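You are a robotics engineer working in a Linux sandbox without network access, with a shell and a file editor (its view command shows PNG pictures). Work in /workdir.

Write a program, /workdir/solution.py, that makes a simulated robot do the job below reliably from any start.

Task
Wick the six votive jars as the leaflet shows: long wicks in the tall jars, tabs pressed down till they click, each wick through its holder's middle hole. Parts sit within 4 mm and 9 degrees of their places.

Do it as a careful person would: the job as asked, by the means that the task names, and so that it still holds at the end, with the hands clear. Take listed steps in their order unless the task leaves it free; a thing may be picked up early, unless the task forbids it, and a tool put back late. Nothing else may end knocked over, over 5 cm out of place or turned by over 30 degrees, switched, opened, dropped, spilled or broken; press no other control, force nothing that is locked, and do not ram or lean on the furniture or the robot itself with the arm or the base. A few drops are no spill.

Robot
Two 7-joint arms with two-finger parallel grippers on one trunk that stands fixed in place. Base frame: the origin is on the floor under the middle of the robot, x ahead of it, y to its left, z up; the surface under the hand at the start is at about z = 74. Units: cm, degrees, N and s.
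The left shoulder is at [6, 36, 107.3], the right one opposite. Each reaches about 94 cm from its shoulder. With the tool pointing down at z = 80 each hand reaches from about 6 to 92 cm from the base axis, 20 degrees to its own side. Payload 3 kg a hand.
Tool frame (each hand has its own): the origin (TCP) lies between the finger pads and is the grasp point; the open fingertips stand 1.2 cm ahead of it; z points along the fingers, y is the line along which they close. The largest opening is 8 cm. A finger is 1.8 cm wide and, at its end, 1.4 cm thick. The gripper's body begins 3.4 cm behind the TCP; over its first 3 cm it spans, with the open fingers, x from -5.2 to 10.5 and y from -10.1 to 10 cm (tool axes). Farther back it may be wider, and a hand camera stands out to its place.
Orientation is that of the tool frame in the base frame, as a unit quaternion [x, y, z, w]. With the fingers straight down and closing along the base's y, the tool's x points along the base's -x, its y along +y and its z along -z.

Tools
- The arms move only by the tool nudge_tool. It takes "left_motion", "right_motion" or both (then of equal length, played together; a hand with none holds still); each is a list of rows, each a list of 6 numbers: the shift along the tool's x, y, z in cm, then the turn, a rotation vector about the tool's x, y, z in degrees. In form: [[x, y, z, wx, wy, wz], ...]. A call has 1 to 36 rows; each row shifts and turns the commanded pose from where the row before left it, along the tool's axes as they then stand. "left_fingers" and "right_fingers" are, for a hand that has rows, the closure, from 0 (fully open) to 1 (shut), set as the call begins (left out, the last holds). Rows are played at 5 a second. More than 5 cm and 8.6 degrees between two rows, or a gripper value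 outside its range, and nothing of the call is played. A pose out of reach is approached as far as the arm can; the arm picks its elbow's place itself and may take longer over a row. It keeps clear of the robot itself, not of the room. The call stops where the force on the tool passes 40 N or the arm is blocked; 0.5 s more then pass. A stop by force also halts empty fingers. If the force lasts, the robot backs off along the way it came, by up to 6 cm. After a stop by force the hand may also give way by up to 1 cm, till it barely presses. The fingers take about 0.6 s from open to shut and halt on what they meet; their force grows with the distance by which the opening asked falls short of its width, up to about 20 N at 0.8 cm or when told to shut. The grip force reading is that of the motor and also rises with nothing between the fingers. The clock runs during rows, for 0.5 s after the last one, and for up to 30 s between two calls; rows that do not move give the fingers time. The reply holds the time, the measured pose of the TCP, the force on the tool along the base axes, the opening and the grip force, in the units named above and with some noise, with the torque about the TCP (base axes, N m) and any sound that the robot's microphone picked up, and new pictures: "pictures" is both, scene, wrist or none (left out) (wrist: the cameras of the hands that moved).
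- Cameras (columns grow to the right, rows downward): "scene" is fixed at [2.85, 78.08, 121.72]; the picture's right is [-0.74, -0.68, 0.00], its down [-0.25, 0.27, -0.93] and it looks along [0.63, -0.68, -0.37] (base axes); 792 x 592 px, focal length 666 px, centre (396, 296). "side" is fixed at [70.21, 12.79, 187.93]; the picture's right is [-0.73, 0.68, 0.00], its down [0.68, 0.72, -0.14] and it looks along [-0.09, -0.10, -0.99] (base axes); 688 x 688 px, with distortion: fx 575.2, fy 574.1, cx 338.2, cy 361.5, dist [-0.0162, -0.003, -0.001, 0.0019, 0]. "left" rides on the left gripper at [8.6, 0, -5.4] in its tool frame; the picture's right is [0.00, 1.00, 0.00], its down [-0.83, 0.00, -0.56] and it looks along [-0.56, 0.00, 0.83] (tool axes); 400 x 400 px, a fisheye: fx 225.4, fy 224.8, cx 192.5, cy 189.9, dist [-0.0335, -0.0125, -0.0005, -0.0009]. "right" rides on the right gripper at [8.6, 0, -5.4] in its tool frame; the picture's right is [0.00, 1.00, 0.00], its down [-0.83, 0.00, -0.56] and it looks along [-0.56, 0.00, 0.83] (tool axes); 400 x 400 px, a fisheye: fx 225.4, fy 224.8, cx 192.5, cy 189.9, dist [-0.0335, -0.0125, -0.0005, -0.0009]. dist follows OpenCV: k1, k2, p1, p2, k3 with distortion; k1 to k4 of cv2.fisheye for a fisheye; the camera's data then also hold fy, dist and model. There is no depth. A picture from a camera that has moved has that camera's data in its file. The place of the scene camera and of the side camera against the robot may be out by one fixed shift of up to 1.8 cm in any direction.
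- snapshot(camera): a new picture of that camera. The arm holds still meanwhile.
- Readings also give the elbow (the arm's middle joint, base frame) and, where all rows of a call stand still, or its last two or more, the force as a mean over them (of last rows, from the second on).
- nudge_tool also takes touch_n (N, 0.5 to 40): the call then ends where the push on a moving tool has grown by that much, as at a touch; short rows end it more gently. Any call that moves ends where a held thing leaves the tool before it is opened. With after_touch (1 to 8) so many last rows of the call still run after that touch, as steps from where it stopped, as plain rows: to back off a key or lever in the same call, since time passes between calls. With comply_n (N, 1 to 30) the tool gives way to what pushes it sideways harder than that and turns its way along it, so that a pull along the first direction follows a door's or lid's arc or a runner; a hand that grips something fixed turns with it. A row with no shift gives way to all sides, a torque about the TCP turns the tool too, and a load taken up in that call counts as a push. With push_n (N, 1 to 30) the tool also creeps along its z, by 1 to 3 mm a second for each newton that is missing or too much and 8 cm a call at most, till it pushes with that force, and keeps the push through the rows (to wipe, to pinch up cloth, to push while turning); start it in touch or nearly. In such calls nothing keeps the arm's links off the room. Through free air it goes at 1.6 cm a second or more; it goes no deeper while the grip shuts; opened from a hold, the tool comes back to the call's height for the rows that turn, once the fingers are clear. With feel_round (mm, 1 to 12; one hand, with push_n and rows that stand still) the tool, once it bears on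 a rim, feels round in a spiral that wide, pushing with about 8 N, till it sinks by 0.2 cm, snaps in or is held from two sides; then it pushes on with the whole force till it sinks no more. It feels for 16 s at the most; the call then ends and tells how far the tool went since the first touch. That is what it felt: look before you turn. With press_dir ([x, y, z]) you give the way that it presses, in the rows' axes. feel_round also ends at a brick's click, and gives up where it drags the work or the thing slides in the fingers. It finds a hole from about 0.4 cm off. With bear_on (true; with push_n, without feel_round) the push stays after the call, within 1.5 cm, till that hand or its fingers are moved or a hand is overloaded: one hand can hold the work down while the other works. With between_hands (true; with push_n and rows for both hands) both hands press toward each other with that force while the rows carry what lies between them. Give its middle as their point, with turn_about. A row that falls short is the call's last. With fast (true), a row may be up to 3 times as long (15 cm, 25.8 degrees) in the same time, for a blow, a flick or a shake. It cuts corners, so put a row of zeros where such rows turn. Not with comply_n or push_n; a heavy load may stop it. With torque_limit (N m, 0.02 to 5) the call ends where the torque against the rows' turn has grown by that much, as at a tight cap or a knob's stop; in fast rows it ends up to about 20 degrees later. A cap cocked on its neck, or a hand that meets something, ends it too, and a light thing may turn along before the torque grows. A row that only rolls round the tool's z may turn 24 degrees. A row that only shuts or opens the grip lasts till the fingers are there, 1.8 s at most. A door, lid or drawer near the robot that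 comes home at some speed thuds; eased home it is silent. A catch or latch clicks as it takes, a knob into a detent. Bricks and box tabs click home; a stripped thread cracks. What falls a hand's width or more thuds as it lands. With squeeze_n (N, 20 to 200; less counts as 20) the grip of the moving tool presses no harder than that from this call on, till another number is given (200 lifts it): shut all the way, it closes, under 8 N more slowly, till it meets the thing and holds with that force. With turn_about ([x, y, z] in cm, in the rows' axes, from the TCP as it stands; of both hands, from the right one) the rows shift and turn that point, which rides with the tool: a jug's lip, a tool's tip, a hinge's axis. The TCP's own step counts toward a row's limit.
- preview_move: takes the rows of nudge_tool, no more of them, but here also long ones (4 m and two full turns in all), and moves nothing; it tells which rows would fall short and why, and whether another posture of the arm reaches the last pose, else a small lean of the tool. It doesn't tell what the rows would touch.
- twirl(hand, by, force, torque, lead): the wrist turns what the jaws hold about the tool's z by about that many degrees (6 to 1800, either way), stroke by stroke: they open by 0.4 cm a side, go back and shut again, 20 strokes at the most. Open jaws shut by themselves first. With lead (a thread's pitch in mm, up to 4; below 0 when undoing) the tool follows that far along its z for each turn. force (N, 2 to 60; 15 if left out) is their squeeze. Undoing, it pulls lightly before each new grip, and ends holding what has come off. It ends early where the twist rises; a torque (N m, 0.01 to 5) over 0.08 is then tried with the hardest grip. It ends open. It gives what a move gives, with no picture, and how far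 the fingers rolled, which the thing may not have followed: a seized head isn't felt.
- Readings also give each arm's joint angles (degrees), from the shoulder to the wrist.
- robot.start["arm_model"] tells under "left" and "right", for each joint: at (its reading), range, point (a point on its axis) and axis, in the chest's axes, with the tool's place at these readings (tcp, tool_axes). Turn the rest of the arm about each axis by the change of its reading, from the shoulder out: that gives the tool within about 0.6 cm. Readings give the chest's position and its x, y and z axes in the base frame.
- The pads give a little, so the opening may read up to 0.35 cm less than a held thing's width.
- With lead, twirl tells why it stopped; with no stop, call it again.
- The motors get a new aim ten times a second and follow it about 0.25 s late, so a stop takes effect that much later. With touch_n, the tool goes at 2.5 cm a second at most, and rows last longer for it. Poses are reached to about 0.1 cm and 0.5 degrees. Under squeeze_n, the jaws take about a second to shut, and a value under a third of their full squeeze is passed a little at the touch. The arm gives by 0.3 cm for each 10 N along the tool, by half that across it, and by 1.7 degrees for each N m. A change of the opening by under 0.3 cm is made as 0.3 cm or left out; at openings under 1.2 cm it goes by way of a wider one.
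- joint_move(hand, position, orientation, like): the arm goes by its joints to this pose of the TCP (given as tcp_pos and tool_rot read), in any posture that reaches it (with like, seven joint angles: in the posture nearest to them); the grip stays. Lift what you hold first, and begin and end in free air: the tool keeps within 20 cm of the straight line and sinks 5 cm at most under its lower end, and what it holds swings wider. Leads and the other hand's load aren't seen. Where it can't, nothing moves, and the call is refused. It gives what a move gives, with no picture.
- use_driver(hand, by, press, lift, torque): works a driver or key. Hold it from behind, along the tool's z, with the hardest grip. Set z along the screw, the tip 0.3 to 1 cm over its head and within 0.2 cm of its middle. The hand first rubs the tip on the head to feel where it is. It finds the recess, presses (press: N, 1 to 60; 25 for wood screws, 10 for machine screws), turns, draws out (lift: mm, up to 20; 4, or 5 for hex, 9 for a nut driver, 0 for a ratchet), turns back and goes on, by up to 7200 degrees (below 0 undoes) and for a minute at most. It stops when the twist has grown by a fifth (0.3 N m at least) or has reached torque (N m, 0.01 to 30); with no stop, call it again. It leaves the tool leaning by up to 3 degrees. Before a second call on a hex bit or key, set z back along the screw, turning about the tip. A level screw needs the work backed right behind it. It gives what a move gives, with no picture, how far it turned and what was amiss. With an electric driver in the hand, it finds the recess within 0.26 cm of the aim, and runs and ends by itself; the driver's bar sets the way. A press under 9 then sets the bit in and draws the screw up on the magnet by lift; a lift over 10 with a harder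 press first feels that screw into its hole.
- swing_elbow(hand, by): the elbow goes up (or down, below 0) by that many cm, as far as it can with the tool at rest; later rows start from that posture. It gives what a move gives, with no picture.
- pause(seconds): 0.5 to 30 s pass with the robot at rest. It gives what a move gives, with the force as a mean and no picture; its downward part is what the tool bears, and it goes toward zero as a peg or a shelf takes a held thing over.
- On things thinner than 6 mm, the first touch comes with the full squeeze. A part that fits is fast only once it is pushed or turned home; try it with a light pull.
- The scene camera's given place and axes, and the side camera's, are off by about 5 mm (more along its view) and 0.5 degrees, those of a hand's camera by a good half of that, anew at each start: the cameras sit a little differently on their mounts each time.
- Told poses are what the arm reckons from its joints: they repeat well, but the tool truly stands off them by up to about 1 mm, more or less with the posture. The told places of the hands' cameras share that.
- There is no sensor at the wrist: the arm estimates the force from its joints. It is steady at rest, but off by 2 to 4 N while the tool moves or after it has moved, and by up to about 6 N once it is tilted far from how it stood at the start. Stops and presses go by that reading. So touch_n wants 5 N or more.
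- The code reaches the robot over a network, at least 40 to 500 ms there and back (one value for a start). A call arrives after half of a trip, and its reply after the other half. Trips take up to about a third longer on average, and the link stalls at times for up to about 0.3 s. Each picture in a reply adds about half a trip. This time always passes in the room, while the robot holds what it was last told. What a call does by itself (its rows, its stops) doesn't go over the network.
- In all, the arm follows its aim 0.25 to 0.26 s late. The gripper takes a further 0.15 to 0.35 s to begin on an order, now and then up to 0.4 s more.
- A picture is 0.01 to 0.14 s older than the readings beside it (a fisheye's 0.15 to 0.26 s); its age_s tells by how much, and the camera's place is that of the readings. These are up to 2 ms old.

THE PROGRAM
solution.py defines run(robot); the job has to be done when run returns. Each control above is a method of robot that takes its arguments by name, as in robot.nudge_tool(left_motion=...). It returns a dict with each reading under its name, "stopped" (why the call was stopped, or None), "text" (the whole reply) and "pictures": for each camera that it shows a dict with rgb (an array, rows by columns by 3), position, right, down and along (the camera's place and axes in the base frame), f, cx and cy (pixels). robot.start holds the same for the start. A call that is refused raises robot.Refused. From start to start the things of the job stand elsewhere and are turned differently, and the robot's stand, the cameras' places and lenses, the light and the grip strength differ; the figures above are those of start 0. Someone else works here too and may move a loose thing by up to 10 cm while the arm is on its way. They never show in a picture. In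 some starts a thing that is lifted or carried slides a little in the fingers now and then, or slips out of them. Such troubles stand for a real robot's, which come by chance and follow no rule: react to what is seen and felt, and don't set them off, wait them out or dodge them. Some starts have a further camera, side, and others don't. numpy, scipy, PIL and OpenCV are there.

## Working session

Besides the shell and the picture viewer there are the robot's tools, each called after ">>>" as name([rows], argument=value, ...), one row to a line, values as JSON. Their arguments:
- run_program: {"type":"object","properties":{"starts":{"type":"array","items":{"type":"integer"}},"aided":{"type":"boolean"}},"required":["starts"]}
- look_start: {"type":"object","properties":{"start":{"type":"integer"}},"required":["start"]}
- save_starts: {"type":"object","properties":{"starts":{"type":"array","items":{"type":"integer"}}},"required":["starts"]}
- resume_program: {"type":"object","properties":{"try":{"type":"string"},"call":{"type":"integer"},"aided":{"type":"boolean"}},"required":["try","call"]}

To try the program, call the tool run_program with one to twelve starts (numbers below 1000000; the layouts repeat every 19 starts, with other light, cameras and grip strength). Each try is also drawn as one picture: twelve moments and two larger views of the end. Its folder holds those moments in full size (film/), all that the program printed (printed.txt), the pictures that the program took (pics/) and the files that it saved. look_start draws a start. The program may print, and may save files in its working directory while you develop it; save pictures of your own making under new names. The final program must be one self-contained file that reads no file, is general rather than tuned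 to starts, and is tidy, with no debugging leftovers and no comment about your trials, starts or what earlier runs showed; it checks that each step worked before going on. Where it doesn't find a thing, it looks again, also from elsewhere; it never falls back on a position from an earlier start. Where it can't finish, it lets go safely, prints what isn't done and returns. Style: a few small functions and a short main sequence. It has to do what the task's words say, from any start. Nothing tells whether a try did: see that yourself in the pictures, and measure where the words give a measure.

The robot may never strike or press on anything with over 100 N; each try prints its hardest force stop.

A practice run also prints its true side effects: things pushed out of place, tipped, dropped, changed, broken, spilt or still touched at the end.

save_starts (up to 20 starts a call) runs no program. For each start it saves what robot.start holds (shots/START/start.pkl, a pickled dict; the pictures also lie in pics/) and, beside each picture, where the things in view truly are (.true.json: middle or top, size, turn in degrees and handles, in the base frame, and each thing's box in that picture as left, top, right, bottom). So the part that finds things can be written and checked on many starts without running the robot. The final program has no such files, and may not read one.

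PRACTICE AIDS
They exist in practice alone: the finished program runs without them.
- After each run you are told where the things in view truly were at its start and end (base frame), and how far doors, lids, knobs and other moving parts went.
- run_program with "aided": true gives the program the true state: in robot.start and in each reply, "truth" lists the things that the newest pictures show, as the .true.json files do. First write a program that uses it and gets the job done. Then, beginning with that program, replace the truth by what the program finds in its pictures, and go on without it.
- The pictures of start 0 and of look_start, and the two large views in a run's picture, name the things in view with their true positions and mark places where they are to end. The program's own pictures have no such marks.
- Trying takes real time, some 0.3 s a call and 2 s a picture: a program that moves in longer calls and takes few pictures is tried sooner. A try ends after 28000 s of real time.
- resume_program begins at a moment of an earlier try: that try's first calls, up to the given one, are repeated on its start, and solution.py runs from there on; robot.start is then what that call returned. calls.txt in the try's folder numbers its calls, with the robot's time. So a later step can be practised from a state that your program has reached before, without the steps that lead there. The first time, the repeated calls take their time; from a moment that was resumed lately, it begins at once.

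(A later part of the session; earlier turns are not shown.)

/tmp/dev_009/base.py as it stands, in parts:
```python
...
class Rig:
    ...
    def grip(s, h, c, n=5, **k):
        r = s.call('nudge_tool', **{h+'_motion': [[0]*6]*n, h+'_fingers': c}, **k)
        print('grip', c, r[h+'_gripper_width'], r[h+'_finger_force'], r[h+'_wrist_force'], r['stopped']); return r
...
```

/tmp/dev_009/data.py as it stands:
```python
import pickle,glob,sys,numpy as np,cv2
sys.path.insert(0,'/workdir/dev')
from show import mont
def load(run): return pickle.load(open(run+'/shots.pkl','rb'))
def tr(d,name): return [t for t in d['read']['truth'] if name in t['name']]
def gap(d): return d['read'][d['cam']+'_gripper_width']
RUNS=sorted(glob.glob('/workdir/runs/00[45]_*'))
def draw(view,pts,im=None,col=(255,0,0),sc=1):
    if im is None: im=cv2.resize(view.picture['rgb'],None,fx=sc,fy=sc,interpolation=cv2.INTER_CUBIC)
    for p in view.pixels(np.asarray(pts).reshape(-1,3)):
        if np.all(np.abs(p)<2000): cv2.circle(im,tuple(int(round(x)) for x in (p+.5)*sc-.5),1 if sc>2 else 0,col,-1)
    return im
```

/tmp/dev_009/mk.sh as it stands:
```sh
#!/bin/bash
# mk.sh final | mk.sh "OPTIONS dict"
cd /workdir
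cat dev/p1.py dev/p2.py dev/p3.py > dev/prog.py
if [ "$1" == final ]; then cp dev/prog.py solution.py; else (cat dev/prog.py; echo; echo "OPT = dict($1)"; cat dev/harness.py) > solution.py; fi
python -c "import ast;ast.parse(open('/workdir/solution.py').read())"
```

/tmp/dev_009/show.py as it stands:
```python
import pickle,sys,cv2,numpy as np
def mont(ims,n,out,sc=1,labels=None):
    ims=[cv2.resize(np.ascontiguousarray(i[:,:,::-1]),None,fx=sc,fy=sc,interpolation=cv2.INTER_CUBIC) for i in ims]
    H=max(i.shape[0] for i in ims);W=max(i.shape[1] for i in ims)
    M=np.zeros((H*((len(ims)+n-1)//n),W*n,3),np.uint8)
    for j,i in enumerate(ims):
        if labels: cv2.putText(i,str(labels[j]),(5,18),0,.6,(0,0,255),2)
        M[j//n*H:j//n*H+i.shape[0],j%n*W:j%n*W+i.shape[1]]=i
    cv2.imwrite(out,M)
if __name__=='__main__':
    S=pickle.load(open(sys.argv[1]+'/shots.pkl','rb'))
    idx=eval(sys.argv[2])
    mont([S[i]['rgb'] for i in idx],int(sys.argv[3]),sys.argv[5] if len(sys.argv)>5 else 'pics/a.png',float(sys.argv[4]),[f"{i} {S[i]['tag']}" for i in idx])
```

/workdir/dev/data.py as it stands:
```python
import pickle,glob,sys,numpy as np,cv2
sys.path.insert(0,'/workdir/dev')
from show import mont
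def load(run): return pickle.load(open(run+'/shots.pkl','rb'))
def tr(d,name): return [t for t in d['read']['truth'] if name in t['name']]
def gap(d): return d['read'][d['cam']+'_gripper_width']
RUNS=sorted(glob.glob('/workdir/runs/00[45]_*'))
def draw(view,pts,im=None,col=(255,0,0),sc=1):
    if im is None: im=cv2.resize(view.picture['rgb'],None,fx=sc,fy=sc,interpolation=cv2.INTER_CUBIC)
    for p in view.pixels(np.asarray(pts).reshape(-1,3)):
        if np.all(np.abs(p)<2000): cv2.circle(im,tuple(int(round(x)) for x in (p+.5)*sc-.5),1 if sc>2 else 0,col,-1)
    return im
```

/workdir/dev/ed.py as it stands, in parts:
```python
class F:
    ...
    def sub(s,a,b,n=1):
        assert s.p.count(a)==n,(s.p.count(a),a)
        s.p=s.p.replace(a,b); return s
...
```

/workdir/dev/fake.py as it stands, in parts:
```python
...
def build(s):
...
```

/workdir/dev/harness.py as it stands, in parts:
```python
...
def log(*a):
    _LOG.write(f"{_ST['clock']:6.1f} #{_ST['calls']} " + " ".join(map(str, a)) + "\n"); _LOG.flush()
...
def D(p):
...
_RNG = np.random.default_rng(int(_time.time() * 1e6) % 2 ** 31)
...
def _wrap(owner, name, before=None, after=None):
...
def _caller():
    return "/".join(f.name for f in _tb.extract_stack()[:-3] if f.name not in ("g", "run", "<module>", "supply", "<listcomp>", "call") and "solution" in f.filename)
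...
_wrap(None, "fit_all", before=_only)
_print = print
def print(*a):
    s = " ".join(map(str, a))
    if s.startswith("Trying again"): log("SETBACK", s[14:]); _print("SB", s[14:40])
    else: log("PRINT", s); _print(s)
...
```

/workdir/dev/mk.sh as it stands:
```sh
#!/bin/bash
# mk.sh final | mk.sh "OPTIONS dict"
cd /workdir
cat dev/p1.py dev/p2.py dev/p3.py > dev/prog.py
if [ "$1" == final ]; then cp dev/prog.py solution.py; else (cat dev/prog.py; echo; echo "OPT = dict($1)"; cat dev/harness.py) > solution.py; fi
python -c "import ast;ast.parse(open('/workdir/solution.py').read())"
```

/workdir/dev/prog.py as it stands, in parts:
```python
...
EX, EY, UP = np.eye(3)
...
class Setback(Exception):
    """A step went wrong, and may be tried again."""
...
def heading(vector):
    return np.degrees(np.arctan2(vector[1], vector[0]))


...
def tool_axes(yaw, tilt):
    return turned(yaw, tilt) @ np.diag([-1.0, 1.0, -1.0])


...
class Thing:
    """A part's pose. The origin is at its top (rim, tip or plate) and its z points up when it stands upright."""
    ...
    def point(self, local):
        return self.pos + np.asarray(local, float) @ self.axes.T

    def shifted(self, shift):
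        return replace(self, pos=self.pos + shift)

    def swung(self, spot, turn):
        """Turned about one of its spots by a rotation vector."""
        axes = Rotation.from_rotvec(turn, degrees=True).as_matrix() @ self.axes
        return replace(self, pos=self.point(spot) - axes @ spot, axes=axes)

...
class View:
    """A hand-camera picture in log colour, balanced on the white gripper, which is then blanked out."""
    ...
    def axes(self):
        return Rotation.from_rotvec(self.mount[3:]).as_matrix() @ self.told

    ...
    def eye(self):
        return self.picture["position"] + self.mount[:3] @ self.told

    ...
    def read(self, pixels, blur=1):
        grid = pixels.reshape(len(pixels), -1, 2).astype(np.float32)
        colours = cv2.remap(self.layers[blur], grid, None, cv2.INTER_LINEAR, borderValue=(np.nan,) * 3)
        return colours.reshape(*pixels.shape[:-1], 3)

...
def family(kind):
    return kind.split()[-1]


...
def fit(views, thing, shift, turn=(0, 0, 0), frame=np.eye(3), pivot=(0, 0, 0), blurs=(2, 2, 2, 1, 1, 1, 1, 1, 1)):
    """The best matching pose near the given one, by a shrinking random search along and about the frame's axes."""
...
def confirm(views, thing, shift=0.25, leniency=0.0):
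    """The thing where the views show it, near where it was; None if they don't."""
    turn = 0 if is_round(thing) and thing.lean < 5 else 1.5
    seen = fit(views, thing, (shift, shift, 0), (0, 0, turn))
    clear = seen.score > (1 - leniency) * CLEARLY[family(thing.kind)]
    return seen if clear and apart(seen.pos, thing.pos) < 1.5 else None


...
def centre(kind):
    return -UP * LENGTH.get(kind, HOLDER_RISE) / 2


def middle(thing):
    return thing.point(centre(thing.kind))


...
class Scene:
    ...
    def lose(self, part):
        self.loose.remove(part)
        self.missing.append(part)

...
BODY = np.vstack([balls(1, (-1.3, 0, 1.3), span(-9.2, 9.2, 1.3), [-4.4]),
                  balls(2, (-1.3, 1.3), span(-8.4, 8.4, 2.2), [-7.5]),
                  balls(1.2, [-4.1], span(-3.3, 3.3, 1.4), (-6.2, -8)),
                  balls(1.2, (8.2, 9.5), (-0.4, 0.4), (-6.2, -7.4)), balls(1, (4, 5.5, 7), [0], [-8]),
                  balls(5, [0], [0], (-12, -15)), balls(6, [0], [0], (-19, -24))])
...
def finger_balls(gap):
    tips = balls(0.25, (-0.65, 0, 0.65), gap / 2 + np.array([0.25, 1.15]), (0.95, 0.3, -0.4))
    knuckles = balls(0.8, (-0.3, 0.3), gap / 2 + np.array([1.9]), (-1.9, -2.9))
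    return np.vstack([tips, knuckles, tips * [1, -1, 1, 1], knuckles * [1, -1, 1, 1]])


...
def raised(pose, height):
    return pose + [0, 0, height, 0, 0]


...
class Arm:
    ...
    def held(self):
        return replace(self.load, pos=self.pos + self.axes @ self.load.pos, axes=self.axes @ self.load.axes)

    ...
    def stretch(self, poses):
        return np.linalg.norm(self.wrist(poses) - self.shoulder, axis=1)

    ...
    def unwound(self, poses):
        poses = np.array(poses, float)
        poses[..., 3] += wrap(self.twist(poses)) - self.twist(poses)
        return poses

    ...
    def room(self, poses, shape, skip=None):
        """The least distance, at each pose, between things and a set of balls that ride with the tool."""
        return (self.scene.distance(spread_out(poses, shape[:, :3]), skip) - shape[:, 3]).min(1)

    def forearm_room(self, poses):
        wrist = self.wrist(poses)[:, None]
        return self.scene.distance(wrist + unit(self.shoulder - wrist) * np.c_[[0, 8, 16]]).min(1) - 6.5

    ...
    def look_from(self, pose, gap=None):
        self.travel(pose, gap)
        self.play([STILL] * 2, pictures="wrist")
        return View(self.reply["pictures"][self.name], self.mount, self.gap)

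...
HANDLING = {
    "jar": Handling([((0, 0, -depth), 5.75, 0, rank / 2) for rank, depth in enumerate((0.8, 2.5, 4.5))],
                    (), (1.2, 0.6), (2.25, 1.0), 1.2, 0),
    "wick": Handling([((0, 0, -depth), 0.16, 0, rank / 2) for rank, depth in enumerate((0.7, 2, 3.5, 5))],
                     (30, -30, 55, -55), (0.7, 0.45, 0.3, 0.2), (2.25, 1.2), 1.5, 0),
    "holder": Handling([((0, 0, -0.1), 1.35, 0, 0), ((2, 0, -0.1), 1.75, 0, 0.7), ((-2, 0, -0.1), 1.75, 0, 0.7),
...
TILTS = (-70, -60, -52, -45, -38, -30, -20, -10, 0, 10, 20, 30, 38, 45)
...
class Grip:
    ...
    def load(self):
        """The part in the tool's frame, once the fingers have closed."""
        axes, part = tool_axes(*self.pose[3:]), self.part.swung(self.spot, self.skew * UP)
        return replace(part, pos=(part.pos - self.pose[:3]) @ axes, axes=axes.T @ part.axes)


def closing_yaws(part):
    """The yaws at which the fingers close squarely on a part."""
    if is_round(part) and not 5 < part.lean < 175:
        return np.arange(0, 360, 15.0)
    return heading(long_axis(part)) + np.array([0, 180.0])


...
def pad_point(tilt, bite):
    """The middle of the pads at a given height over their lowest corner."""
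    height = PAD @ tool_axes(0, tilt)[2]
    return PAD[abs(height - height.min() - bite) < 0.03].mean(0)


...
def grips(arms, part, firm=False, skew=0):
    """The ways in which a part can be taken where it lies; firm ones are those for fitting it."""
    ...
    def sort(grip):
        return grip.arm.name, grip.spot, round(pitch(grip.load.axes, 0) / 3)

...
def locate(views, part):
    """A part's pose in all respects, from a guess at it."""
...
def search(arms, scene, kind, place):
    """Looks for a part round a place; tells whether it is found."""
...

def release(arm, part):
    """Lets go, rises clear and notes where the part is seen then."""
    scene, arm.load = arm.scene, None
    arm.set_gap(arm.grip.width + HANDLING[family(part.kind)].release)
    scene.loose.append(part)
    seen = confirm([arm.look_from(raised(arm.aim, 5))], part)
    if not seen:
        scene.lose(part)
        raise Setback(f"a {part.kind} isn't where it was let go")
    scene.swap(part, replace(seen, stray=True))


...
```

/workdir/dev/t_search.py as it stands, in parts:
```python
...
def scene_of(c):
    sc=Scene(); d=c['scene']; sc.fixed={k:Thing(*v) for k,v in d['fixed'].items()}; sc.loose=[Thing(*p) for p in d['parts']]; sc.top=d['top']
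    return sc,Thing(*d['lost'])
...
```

```bash
cd /workdir && python - <<'EOF'
import glob,re,numpy as np,collections
R=collections.defaultdict(list)
for f in sorted(glob.glob('/workdir/runs/0[012][0-9]_*/log.txt')):
    if f[14:17]<'019': continue
    L=open(f).read().split('\n')
    for i,l in enumerate(L):
        m=re.search(r'(\w+)/release$',l)
        if m:
            k=re.search(r'-> <(\w+ ?\w*) \[.* s([\d.]+) ',L[i+1])
            if k: R[m[1],k[1]].append(float(k[2]))
for k,v in R.items(): print(k,len(v),np.sort(v)[:8],np.median(v))
EOF
cat > dev/t_seat.py <<'EOF'
import sys,re; sys.path.insert(0,'/workdir/dev')
from data import *
from prog import *
np.set_printoptions(precision=2,suppress=True)
R=[]
for r in sorted(p[:-10] for p in glob.glob('runs/0[12][0-9]_*/shots.pkl'))[int(sys.argv[1])::2]:
    if r[5:8]<'012': continue
    S=load(r); L=open(r+'/log.txt').read().split('\n')
    for i,l in enumerate(L):
        m=re.search(r'shot (\d+) .*seat_jar/release$',l)
        k=m and re.search(r'confirm <(\w+ jar) \[([^\]]*)\]',L[i+1])
        if k:
            d=S[int(m[1])]; v=View(d,d['mount'],d['gap']); p=Thing(k[1],np.array(k[2].split(),float)-centre(k[1]),np.eye(3))
            t=min([t for t in d['read']['truth'] if 'jar' in t['name']],key=lambda t:np.linalg.norm(t['centre']-middle(p)))
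            a=fit([v],p,(.25,.25,0)); b=locate([v],p); R.append((a.score,b.score-a.score))
            if a.score<0.45 or b.score-a.score>0.08 or t['tilt']>1: print(r[5:],m[1],k[1],t['centre'][2],t['tilt'],f'{a.score:.2f} {b.score:.2f} l{b.lean:.0f}')
print(len(R),np.percentile(R,[1,5,50,95,99],axis=0).T)
EOF
export OMP_NUM_THREADS=1; (timeout 500 python dev/t_seat.py 0 > /tmp/s0 2>&1 & timeout 500 python dev/t_seat.py 1 > /tmp/s1 2>&1; wait); cat /tmp/s0 /tmp/s1
```

```text
('seat_jar', 'tall jar') 69 [0.31 0.32 0.35 0.38 0.4  0.42 0.43 0.43] 0.57
('seat_jar', 'short jar') 66 [0.6  0.64 0.66 0.66 0.67 0.67 0.67 0.68] 0.7
('thread_holder', 'holder') 71 [0.35 0.35 0.35 0.36 0.36 0.39 0.4  0.42] 0.56
('set_down', 'holder') 10 [0.6  0.61 0.62 0.69 0.7  0.72 0.77 0.8 ] 0.71
('set_down', 'long wick') 13 [0.64 0.65 0.65 0.65 0.65 0.65 0.66 0.66] 0.66
('set_down', 'tall jar') 5 [0.5  0.66 0.76 0.78 0.79] 0.76
('set_down', 'short jar') 1 [0.68] 0.68
012_start29 35 tall jar 78.9 0 0.44 0.46 l1
012_start32 35 tall jar 78.9 0 0.44 0.48 l2
013_start48 28 tall jar 78.9 0 0.36 0.38 l3
013_start52 28 tall jar 78.9 0 0.45 0.45 l2
014_start52 35 tall jar 78.9 0 0.44 0.45 l1
015_start52 28 tall jar 78.9 0 0.43 0.44 l2
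016_start64 28 tall jar 78.9 0 0.43 0.45 l4
018_start86 43 tall jar 78.9 0 0.39 0.41 l2
018_start90 25 tall jar 78.9 0 0.42 0.43 l1
018_start94 22 tall jar 78.9 0 0.45 0.49 l1
018_start94 28 tall jar 78.9 0 0.42 0.43 l1
019_start89 28 tall jar 78.9 0 0.39 0.40 l4
019_start94 55 tall jar 78.9 0 0.40 0.45 l1
020_start13 28 tall jar 78.9 0 0.38 0.39 l3
027_start113 22 tall jar 78.9 0 0.44 0.47 l2
027_start119 32 tall jar 78.9 0 0.40 0.46 l1
027_start119 35 tall jar 78.9 0 0.42 0.46 l2
027_start119 38 short jar 77.7 0 0.60 0.72 l0
283 [[0.39 0.44 0.65 0.74 0.75]
 [0.   0.   0.01 0.03 0.06]]
012_start33 28 tall jar 78.9 0 0.41 0.42 l2
012_start33 31 tall jar 78.9 0 0.44 0.45 l1
012_start37 28 tall jar 78.9 0 0.37 0.38 l1
013_start45 28 tall jar 78.9 0 0.44 0.45 l2
013_start51 28 tall jar 78.9 0 0.42 0.45 l3
014_start56 22 tall jar 78.9 0 0.43 0.45 l4
014_start56 28 tall jar 78.9 0 0.39 0.40 l1
015_start51 28 tall jar 78.9 0 0.45 0.46 l1
015_start56 22 tall jar 78.9 0 0.44 0.46 l2
015_start56 28 tall jar 78.9 0 0.39 0.40 l1
015_start64 28 tall jar 78.9 0 0.40 0.41 l0
016_start56 22 tall jar 78.9 0 0.43 0.44 l2
016_start56 28 tall jar 78.9 0 0.37 0.38 l0
016_start67 28 tall jar 78.9 0 0.36 0.40 l4
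016_start71 28 tall jar 78.9 0 0.42 0.43 l1
016_start71 31 tall jar 78.9 0 0.42 0.43 l2
018_start89 28 tall jar 78.9 0 0.40 0.41 l3
019_start90 25 tall jar 78.9 0 0.43 0.45 l2
019_start90 28 tall jar 78.9 0 0.44 0.45 l2
027_start110 32 tall jar 79.3 11 0.31 0.60 l11
277 [[0.37 0.43 0.64 0.74 0.76]
 [0.   0.   0.01 0.03 0.04]]
```

```bash
cd /workdir/dev && python - <<'EOF'
from ed import F
with F('p3.py') as f:
    f.sub('''def release(arm, part):''','''def has_tipped(view, part):
    """Whether a jar that should be upright is seen to lean, as on the edge of its pocket."""
    if family(part.kind) != "jar" or part.lean > 6:
        return False
    seen = locate([view], part)
    return seen.lean > 6 and seen.score > part.score + 0.1


def release(arm, part):''')
    f.sub('''    seen = confirm([arm.look_from(raised(arm.aim, 5))], part)
    if not seen:
        scene.lose(part)
        raise Setback(f"a {part.kind} isn't where it was let go")''','''    view = arm.look_from(raised(arm.aim, 5))
    seen = confirm([view], part)
    if not seen or has_tipped(view, seen):
        scene.lose(part)
        raise Setback(f"a {part.kind} isn't as it was let go")''')
EOF
cd .. && cat dev/p1.py dev/p2.py dev/p3.py > dev/prog.py && cat > dev/t_113.py <<'EOF'
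import sys; sys.path.insert(0,'/workdir/dev')
from data import *
from prog import *
from t_search import scene_of
import fake
np.set_printoptions(precision=1,suppress=True)
S=load('runs/027_start113'); sc,_=scene_of([d for d in S if d['scene']][-1])
rb,arms,s2=fake.build(113%19); s2.fixed=sc.fixed; s2.top=sc.top; s2.loose=sc.loose
print([(p.kind,middle(p),round(p.lean),round(heading(p.axes[:,2]))) for p in sc.loose if 'jar' in p.kind], sc.fixed['leaflet'].pos, sc.fixed['leaflet'].yaw)
jar=[p for p in sc.loose if p.lean>60][0]
G=grips(arms,jar); print(len(G),[(g.pose,g.spot,round(g.cost,1)) for g in G[:8]])
arm=arms[0]
for yaw in closing_yaws(jar):
  for hold in HANDLING['jar'].holds:
    poses=arm.unwound([[*jar.point(hold[0])-tool_axes(yaw,t)@pad_point(t,1.2),yaw,t] for t in TILTS])
    print(round(yaw),hold[0][2],'stretch',arm.stretch(poses)[[0,2,4,-3,-2]],'body',arm.room(poses,BODY,jar)[[0,2,4,-3,-2]],'fing',arm.room(poses,finger_balls(8),jar)[[0,2,4,-3,-2]],'fore',arm.forearm_room(poses)[[0,2,4,-3,-2]])
EOF
python dev/t_113.py; grep -A12 "418.8 #140 SEARCHED" runs/027_start113/log.txt | cut -c1-200 | head
```

```text
[('short jar', array([69.3, 50.7, 76.7]), 0, 0), ('short jar', array([50.8, 67. , 76.7]), 0, 0), ('tall jar', array([89.9, 59.8, 76.9]), 90, -73), ('tall jar', array([52.8, 21.3, 78.9]), 0, 0), ('tall jar', array([62.9, 21.7, 78.9]), 0, 0)] [89.7 20.8 87.3] 5.000000000000002
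0 []
-73 -0.8 stretch [84.9 82.7 81.3 79.5 79.9] body [-6.  -6.  -6.   2.6  1. ] fing [1.8 1.8 1.8 1.8 1.8] fore [-6.5 -3.8 -1.3 11.5 10.8]
-73 -2.5 stretch [84.4 82.3 81.  79.6 80. ] body [-6.  -6.  -4.7  2.6  1. ] fing [1.8 1.8 1.8 1.8 1.8] fore [-6.5 -3.5 -0.4 11.8 11.4]
-73 -4.5 stretch [83.9 81.9 80.6 79.8 80.3] body [-6.  -6.  -2.7  2.6  1. ] fing [1.8 1.8 1.8 1.8 1.8] fore [-6.5 -2.8  1.  12.4 12.2]
107 -0.8 stretch [82.6 80.9 79.9 80.6 81.3] body [ 0.   2.5  4.4 -3.5 -6. ] fing [1.8 1.8 1.8 1.8 1.8] fore [ 6.   9.7 10.8  0.7 -1.3]
107 -2.5 stretch [82.9 81.1 80.  80.3 81. ] body [ 0.   2.5  4.4 -1.9 -4.7] fing [1.8 1.8 1.8 1.8 1.8] fore [ 6.  10.7 11.4  1.8 -0.4]
107 -4.5 stretch [83.3 81.4 80.3 80.  80.6] body [ 0.   2.5  4.4  0.1 -2.7] fing [1.8 1.8 1.8 1.8 1.8] fore [ 6.1 11.2 12.2  3.3  1. ]
 418.8 #140 SEARCHED <tall jar [89.92 59.78 76.9 ] y17 l90 s0.54 | err [ 0.02  0.18 -0.  ] tilt90>
 418.8 #141 PICK left <short jar [51.6  51.04 76.7 ] y0 l0 s0.53 | err [-0.6  -0.16  0.  ]> (0, 0, -0.8) [51.6  51.04 78.6  15.    0.  ] gap 8.0 skew 0 cost 0.0
 435.5 #144    shot 46 left [51.6  51.04 83.81 15.    0.  ] assemble/fit_all/advance/pick
 435.5 #144    confirm <short jar [51.6  51.04 76.7 ] y0 l0 s0.53 | err [-0.6  -0.16  0.  ]> -> <short jar [52.2  51.29 76.7 ] y0 l0 s0.75 | err [-0.    0.09  0.  ]>
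 438.4 #146    lower left 0.01 [-0.4  2.2 -0.6] 
 440.3 #147    got 5.78 <short jar [52.19 51.31 76.7 ] y-0 l0 s0.75 | err [-0.01  0.01  0.  ]>
 442.1 #149    DROP
 450.6 #150 SETBACK a part slipped out of the fingers.
 450.6 #150 SEARCH short jar [52.18 47.55 88.58] [([70.1, 50.9, 76.7], -5.0, 0), ([54.4, 48.8, 76.7], -84.0, 0)]
 454.7 #153    shot 47 left [ 54.8   48.21  95.15  14.04 -30.  ] assemble/fit_all/advance/recover/search_table/<genexpr>/search/look_at/looks_from
```

```bash
cd /workdir && python - <<'EOF'
p=open('dev/harness.py').read()
if '"bias"' not in p:
    p=p.replace('_print = print\n','''def _bias(r, a, v):
    if OPT.get("bias") and _caller().endswith("seat_jar") and not a.grip.part.stray:
        sign = _RNG.choice([-1, 1]); a.load = a.load.swung(a.grip.spot, sign * _RNG.uniform(2.5, 4.5) * EY).shifted(-sign * _RNG.uniform(0.1, 0.25) * EX); log("   BIAS", D(a.held()))
_wrap(None, "check_load", after=_bias)
_print = print
''',1)
    open('dev/harness.py','w').write(p)
EOF
dev/mk.sh "bias=True,only='jar',calls=420,wall=900"
```

```text
(no output)
```

>>> run_program(starts=[110,112,115], aided=true)

```text
start 110: the program ran to its end; ended at 314 s after 153 calls; force stops 0; side effects: none; picture: runs/028_start110/film.png
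truly, at the start (base frame, cm): pouring board middle [69.4, 16.7, 75.1], turned -91.0 degrees; tall votive jar middle [61.0, 62.1, 77.9], turned 120.0 degrees; small wick holder middle [62.7, -10.7, 76.5], turned 0.0 degrees; tall votive jar middle [79.6, 68.6, 77.9], turned 141.0 degrees; small wick holder middle [62.6, -15.0, 76.5], turned 0.0 degrees; tall votive jar middle [69.6, 58.1, 77.9], turned -175.0 degrees; small wick holder middle [62.6, -19.3, 76.5], turned 0.0 degrees; short votive jar middle [75.8, 48.7, 76.7], turned 48.0 degrees; small wick holder middle [62.6, -23.6, 76.5], turned 0.0 degrees; short votive jar middle [57.7, 44.6, 76.7], turned -122.0 degrees; small wick holder middle [62.6, -27.9, 76.5], turned 0.0 degrees; short votive jar middle [57.0, 53.2, 76.7], turned -178.0 degrees; small wick holder middle [62.5, -32.2, 76.5], turned 0.0 degrees; long wick middle [71.6, -5.8, 79.7], turned 93.0 degrees; long wick middle [71.8, -9.8, 79.7], turned 93.0 degrees; long wick middle [72.1, -13.8, 79.7], turned 93.0 degrees
truly, at the end (base frame, cm): pouring board middle [69.4, 16.7, 75.1], turned -91.0 degrees; tall votive jar middle [74.3, 16.6, 78.9], turned 74.0 degrees; small wick holder middle [62.7, -10.7, 76.5], turned 0.0 degrees; tall votive jar middle [74.7, 26.6, 78.9], turned 110.0 degrees; small wick holder middle [62.6, -15.0, 76.5], turned 0.0 degrees; tall votive jar middle [74.3, 6.6, 78.9], turned 156.0 degrees; small wick holder middle [62.6, -19.3, 76.5], turned 0.0 degrees; short votive jar middle [64.5, 16.8, 77.7], turned 18.0 degrees; small wick holder middle [62.6, -23.6, 76.5], turned 0.0 degrees; short votive jar middle [64.1, 6.8, 77.7], turned -137.0 degrees; small wick holder middle [62.6, -27.9, 76.5], turned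 0.0 degrees; short votive jar middle [64.6, 26.8, 77.7], turned 167.0 degrees; small wick holder middle [62.5, -32.2, 76.5], turned 0.0 degrees; long wick middle [71.6, -5.8, 79.7], turned 93.0 degrees; long wick middle [71.8, -9.8, 79.7], turned 93.0 degrees; long wick middle [72.1, -13.8, 79.7], turned 93.0 degrees
Stopped: only [1, 1, 1, 1, 1, 1]
Not fitted: ['long wick', 'holder', 'long wick', 'holder', 'long wick', 'holder', 'short wick', 'holder', 'short wick', 'holder', 'short wick', 'holder']
VERDICT 9 bad; calls 153 clock 314

start 112: the program ran to its end; ended at 316 s after 153 calls; force stops 0; side effects: none; picture: runs/028_start112/film.png
truly, at the start (base frame, cm): pouring board middle [59.1, 17.4, 75.1], turned -91.0 degrees; tall votive jar middle [58.7, 41.1, 77.9], turned 7.0 degrees; small wick holder middle [48.9, -2.8, 76.5], turned 0.0 degrees; tall votive jar middle [81.6, 39.3, 77.9], turned -22.0 degrees; small wick holder middle [49.0, -7.1, 76.5], turned 0.0 degrees; tall votive jar middle [42.0, 54.1, 77.9], turned -134.0 degrees; small wick holder middle [49.0, -11.4, 76.5], turned 0.0 degrees; short votive jar middle [40.2, 40.7, 76.7], turned -143.0 degrees; small wick holder middle [49.0, -15.7, 76.5], turned 0.0 degrees; short votive jar middle [39.2, 28.5, 76.7], turned 51.0 degrees; small wick holder middle [49.1, -20.0, 76.5], turned 0.0 degrees; short votive jar middle [59.8, 51.6, 76.7], turned 171.0 degrees; small wick holder middle [49.1, -24.3, 76.5], turned 0.0 degrees; long wick middle [60.8, -5.8, 79.7], turned 104.0 degrees; long wick middle [61.8, -9.7, 79.7], turned 104.0 degrees; long wick middle [62.8, -13.6, 79.7], turned 104.0 degrees
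truly, at the end (base frame, cm): pouring board middle [59.1, 17.4, 75.1], turned -91.0 degrees; tall votive jar middle [64.0, 7.3, 78.9], turned -23.0 degrees; small wick holder middle [48.9, -2.8, 76.5], turned 0.0 degrees; tall votive jar middle [64.1, 17.4, 78.9], turned -38.0 degrees; small wick holder middle [49.0, -7.1, 76.5], turned 0.0 degrees; tall votive jar middle [64.1, 27.4, 78.9], turned -164.0 degrees; small wick holder middle [49.0, -11.4, 76.5], turned 0.0 degrees; short votive jar middle [54.1, 17.5, 77.7], turned -158.0 degrees; small wick holder middle [49.0, -15.7, 76.5], turned 0.0 degrees; short votive jar middle [54.0, 7.5, 77.7], turned 36.0 degrees; small wick holder middle [49.1, -20.0, 76.5], turned 0.0 degrees; short votive jar middle [54.2, 27.6, 77.7], turned 141.0 degrees; small wick holder middle [49.1, -24.3, 76.5], turned 0.0 degrees; long wick middle [60.8, -5.8, 79.7], turned 104.0 degrees; long wick middle [61.8, -9.7, 79.7], turned 104.0 degrees; long wick middle [62.8, -13.6, 79.7], turned 104.0 degrees
Stopped: only [1, 1, 1, 1, 1, 1]
Not fitted: ['long wick', 'holder', 'long wick', 'holder', 'long wick', 'holder', 'short wick', 'holder', 'short wick', 'holder', 'short wick', 'holder']
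VERDICT 9 bad; calls 153 clock 316

start 115: the program ran to its end; ended at 599 s after 236 calls; force stops 0; side effects: none; picture: runs/028_start115/film.png
truly, at the start (base frame, cm): pouring board middle [48.3, 23.7, 75.1], turned 6.0 degrees; tall votive jar middle [52.4, 55.3, 77.9], turned 171.0 degrees; small wick holder middle [34.7, 4.9, 76.5], turned 24.0 degrees; tall votive jar middle [57.2, 66.8, 77.9], turned -52.0 degrees; small wick holder middle [36.4, 0.9, 76.5], turned 24.0 degrees; tall votive jar middle [36.1, 57.7, 77.9], turned 144.0 degrees; small wick holder middle [38.1, -3.0, 76.5], turned 24.0 degrees; short votive jar middle [60.9, 49.0, 76.7], turned 83.0 degrees; small wick holder middle [39.9, -7.0, 76.5], turned 24.0 degrees; short votive jar middle [34.5, 43.9, 76.7], turned 174.0 degrees; small wick holder middle [41.6, -10.9, 76.5], turned 24.0 degrees; short votive jar middle [40.6, 75.1, 76.7], turned -126.0 degrees; small wick holder middle [43.3, -14.8, 76.5], turned 24.0 degrees; long wick middle [59.2, -1.1, 79.7], turned 123.0 degrees; long wick middle [61.3, -4.4, 79.7], turned 123.0 degrees; long wick middle [63.5, -7.8, 79.7], turned 123.0 degrees
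truly, at the end (base frame, cm): pouring board middle [48.3, 23.7, 75.1], turned 6.0 degrees; tall votive jar middle [38.8, 17.7, 78.9], turned 126.0 degrees; small wick holder middle [34.7, 4.9, 76.5], turned 24.0 degrees; tall votive jar middle [48.7, 18.7, 78.9], turned -76.0 degrees; small wick holder middle [36.4, 0.9, 76.5], turned 24.0 degrees; tall votive jar middle [58.8, 19.7, 78.9], turned 102.0 degrees; small wick holder middle [38.1, -3.0, 76.5], turned 24.0 degrees; short votive jar middle [37.8, 27.7, 77.7], turned 26.0 degrees; small wick holder middle [39.9, -7.0, 76.5], turned 24.0 degrees; short votive jar middle [47.8, 28.6, 77.7], turned 114.0 degrees; small wick holder middle [41.6, -10.9, 76.5], turned 24.0 degrees; short votive jar middle [57.7, 29.6, 77.7], turned -125.0 degrees; small wick holder middle [43.3, -14.8, 76.5], turned 24.0 degrees; long wick middle [59.2, -1.1, 79.7], turned 123.0 degrees; long wick middle [61.3, -4.4, 79.7], turned 123.0 degrees; long wick middle [63.5, -7.8, 79.7], turned 123.0 degrees
SB a part slipped out of the 
SB a tall jar isn't as it was
SB a short jar isn't where it
Stopped: only [1, 1, 1, 1, 1, 1]
Not fitted: ['long wick', 'holder', 'long wick', 'holder', 'long wick', 'holder', 'short wick', 'holder', 'short wick', 'holder', 'short wick', 'holder']
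VERDICT 9 bad; calls 236 clock 599
```

```bash
cd /workdir && cp dev/bak/final_v4.py solution.py; for r in runs/028_*; do echo == $r; grep -E -A1 "BIAS|seat_jar/release$|SETBACK|SEARCHED|SETDOWN" $r/log.txt | grep -E "BIAS|lower left|confirm <(tall|short) jar .* s0.00|SETBACK|SEARCHED|SETDOWN" | sed -E 's/ +/ /g; s/confirm <.*-> //' | cut -c1-110; done
```

```text
== runs/028_start110
 161.9 #57 BIAS <tall jar [74.08 6.51 82.11] y-30 l2 s0.70 | err [-0.12 0.01 0.01] tilt1>
 171.7 #65 <tall jar [74.24 6.53 78.9 ] y0 l0 s0.59 | err [-0.06 -0.07 -0. ]>
 191.7 #75 BIAS <tall jar [74.4 16.49 81.96] y-45 l3 s0.71 | err [-0.1 -0.01 -0.04] tilt0>
 201.4 #83 <tall jar [74.34 16.57 78.9 ] y0 l0 s0.48 | err [ 0.04 -0.03 -0. ]>
 219.7 #93 BIAS <tall jar [74.4 26.51 82.03] y-30 l4 s0.67 | err [-0.2 0.01 0.03] tilt0>
 229.5 #101 <tall jar [74.58 26.52 78.9 ] y0 l0 s0.56 | err [-0.12 -0.08 -0. ]>
 245.9 #111 BIAS <short jar [64.08 6.81 80.65] y-15 l4 s0.71 | err [-0.02 0.11 0.05] tilt0>
 254.9 #118 <short jar [64.12 6.68 77.7 ] y0 l0 s0.69 | err [ 0.02 -0.12 0. ]>
 273.4 #128 BIAS <short jar [64.39 16.68 80.87] y-30 l4 s0.75 | err [-0.01 -0.02 -0.03] tilt0>
 282.3 #135 <short jar [64.42 16.67 77.7 ] y0 l0 s0.69 | err [-0.08 -0.13 0. ]>
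 298.2 #145 BIAS <short jar [64.5 26.77 80.85] y-15 l4 s0.72 | err [-0.1 0.07 0.05] tilt0>
 306.2 #151 <short jar [64.61 26.66 77.7 ] y0 l0 s0.71 | err [ 0.01 -0.14 0. ]>
== runs/028_start112
 165.0 #56 BIAS <tall jar [64.12 7.43 82.2 ] y-30 l3 s0.71 | err [ 0.12 -0.07 0. ] tilt0>
 175.1 #64 <tall jar [64.13 7.45 78.9 ] y0 l0 s0.61 | err [ 0.13 0.15 -0. ]>
 193.2 #74 BIAS <tall jar [64.17 17.42 82.22] y-15 l4 s0.66 | err [0.07 0.02 0.02] tilt0>
 203.1 #82 <tall jar [64.21 17.52 78.9 ] y0 l0 s0.57 | err [ 0.11 0.12 -0. ]>
 220.8 #92 BIAS <tall jar [64.33 27.48 82.26] y-30 l4 s0.72 | err [ 0.13 0.08 -0.04] tilt0>
 231.2 #100 <tall jar [64.22 27.49 78.9 ] y0 l0 s0.61 | err [ 0.12 0.09 -0. ]>
 247.9 #110 BIAS <short jar [54.04 7.6 80.78] y-15 l4 s0.76 | err [ 0.04 -0. -0.02] tilt0>
 257.0 #117 <short jar [54.07 7.62 77.7 ] y0 l0 s0.71 | err [0.07 0.12 0. ]>
 274.0 #127 BIAS <short jar [54.29 17.49 80.76] y-15 l4 s0.75 | err [ 0.19 -0.01 0.06] tilt0>
 283.3 #134 <short jar [54.17 17.61 77.7 ] y0 l0 s0.71 | err [0.07 0.11 0. ]>
 299.6 #144 BIAS <short jar [54.32 27.46 80.8 ] y-30 l3 s0.75 | err [ 0.12 -0.04 0. ] tilt0>
 308.6 #151 <short jar [54.24 27.65 77.7 ] y0 l0 s0.70 | err [0.04 0.05 0. ]>
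== runs/028_start115
 172.5 #58 BIAS <tall jar [38.88 17.38 82.21] y-45 l5 s0.71 | err [-0.02 -0.02 0.01] tilt0>
 182.7 #65 <tall jar [38.86 17.59 78.9 ] y0 l0 s0.58 | err [ 0.06 -0.11 -0. ]>
 200.2 #74 SETBACK a part slipped out of the fingers.
 254.9 #87 SEARCHED <tall jar [36.41 57.7 77.9 ] y36 l0 s0.72 | err [ 0.21 -0.1 0. ]>
 287.1 #103 <tall jar [58.84 19.61 78.9 ] y0 l0 s0.65 | err [ 0.04 -0.09 -0. ]>
 307.9 #113 BIAS <tall jar [49. 18.41 82.02] y-45 l4 s0.72 | err [0. 0.01 0.02] tilt0>
 319.2 #121 <tall jar [48.8 19.05 78.9 ] y0 l0 s0.21 | err [ 0.3 0.05 -0.5 ] tilt11>
 319.2 #121 SETBACK a tall jar isn't as it was let go.
 378.8 #134 SEARCHED <tall jar [48.55 18.87 79.28] y34 l11 s0.64 | err [ 0.05 -0.13 -0.12] tilt11>
 394.2 #141 SETDOWN <tall jar [48. 44. 77.9] y0 l0 s0.00 | err [-0.5 25. -1.5] tilt11> 15
 434.5 #166 <tall jar [48.73 18.56 78.9 ] y0 l0 s0.49 | err [ 0.03 -0.14 -0. ]>
 440.9 #169 SETBACK a short jar isn't where it was.
 498.6 #182 SEARCHED <short jar [65.37 54.89 76.7 ] y-24 l0 s0.69 | err [ 0.17 -0.21 0. ]>
 532.2 #199 <short jar [37.85 27.61 77.7 ] y0 l0 s0.70 | err [ 0.05 -0.09 0. ]>
 552.8 #209 BIAS <short jar [57.9 29.85 80.91] y0 l4 s0.76 | err [-0.1 -0.15 0.01] tilt0>
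 563.8 #217 <short jar [57.75 29.49 77.7 ] y0 l0 s0.76 | err [ 0.05 -0.11 0. ]>
 582.3 #227 BIAS <short jar [47.8 28.39 80.92] y-60 l4 s0.77 | err [ 0.1 -0.11 -0.08] tilt0>
 592.2 #234 <short jar [47.88 28.5 77.7 ] y0 l0 s0.71 | err [ 0.08 -0.1 0. ]>
```

```bash
cd /workdir && dev/mk.sh final && wc -l solution.py && awk 'length>120' solution.py | head && cp solution.py dev/bak/final_v5.py && python -c "import ast;ast.parse(open('solution.py').read())" && diff <(cat dev/bak/final_v4.py) solution.py
```

```text
1680 solution.py
562a563,566
> def jars_overlap(part, other):
>     return family(part.kind) == "jar" and apart(middle(part), middle(other)) < 1.7 * JAR_RADIUS
> 
> 
601a606,609
>     def skyline(self):
>         """The height that clears the loose jars wherever they stand, since they may be moved unseen."""
>         return TABLE + max((LENGTH[part.kind] for part in self.loose if family(part.kind) == "jar"), default=0)
> 
649c657,658
<         known = any(alike(part, other) for other in self.things() if family(other.kind) == family(part.kind))
---
>         known = any(alike(part, other) or jars_overlap(part, other)
>                     for other in self.things() if family(other.kind) == family(part.kind))
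874,875c883,884
<         """Poses that lead to a goal, or to just over it, within reach and low over whatever lies between."""
<         count = int(max(apart(self.aim, goal) / 1.5, abs(goal - self.aim)[3:].max() / 4)) + 2
---
>         """Poses that lead to a goal, or to just over it, within reach and clear of whatever may stand between."""
>         count = 2 * int(max(apart(self.aim, goal) / 3, abs(goal - self.aim)[3:].max() / 8)) + 3
879c888
<         shape = [BODY, finger_balls(self.gap), finger_balls(gap)]
---
>         shape = np.vstack([BODY, finger_balls(self.gap), finger_balls(gap)])
882c891
<             shape.append(np.c_[points, np.zeros(len(points))])
---
>             shape = np.vstack([shape, np.c_[points, np.zeros(len(points))]])
885c894
<             room = np.minimum(self.room(way, np.vstack(shape)), self.forearm_room(way))
---
>             room = np.minimum(self.room(way, shape), self.forearm_room(way))
888c897,901
<         return way
---
>         way, end = way[::2], way[-1].copy()
>         if apart(self.aim, goal) > 4:
>             underside = (spread_out(way, shape[:, :3])[..., 2] - shape[:, 3]).min(1)
>             way[:, 2] += np.maximum(self.scene.skyline() + CARRY_MARGIN - underside, 0)
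>         return [*way, end]
895,897c908,909
<         way = self.route(goal, self.gap if gap is None else gap)
<         rise = way[0, 2] - self.aim[2]
<         if not (rise < 0.3 or self.move(way[0], step=2)) or not self.move(*way[::-2][::-1], gap=gap):
---
>         start, *way = self.route(goal, self.gap if gap is None else gap)
>         if not (start[2] < self.aim[2] + 0.3 or self.move(start, step=2)) or not self.move(*way, gap=gap):
1220,1224c1232,1244
< def allowance(part):
<     """Makes up for how little a holder stands out on a jar, and a tall jar on the board."""
<     on_jar = part.kind == "holder" and part.pos[2] > POCKET_FLOOR + LENGTH["short jar"] - 0.5
<     on_board = part.kind == "tall jar" and part.pos[2] > POCKET_FLOOR + LENGTH["tall jar"] - 0.5
<     return 0.2 * (on_jar and part.lean < 6) + 0.15 * (on_board and part.lean < 30)
---
> def is_amber(views, jar):
>     """Whether a jar's body mostly shows redder than wood."""
>     body = jar.point(lattice([0], [0], span(-1.5, 1.5 - LENGTH[jar.kind])))[None]
>     return np.mean([warmth(view.colours(body, 2)) > 0.24 for view in views]) > 0.5
> 
> 
> def allowance(views, part):
>     """Makes up for how little a holder stands out on a jar, and a tall jar on the board or on its side."""
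>     if part.kind == "holder":
>         return 0.2 * (part.lean < 6 and part.pos[2] > POCKET_FLOOR + LENGTH["short jar"] - 0.5)
>     if part.kind == "tall jar" and part.lean < 30:
>         return 0.15 * (part.pos[2] > POCKET_FLOOR + LENGTH["tall jar"] - 0.5)
>     return 0.1 * (part.kind == "tall jar" and part.lean < 97 and is_amber(views, part))
1230c1250
<     parts = [replace(part, score=part.score + allowance(part)) for part in parts]
---
>     parts = [replace(part, score=part.score + allowance(views, part)) for part in parts]
1314a1335,1342
> def has_tipped(view, part):
>     """Whether a jar that should be upright is seen to lean, as on the edge of its pocket."""
>     if family(part.kind) != "jar" or part.lean > 6:
>         return False
>     seen = locate([view], part)
>     return seen.lean > 6 and seen.score > part.score + 0.1
> 
> 
1320,1321c1348,1350
<     seen = confirm([arm.look_from(raised(arm.aim, 5))], part)
<     if not seen:
---
>     view = arm.look_from(raised(arm.aim, 5))
>     seen = confirm([view], part)
>     if not seen or has_tipped(view, seen):
1323c1352
<         raise Setback(f"a {part.kind} isn't where it was let go")
---
>         raise Setback(f"a {part.kind} isn't as it was let go")
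```

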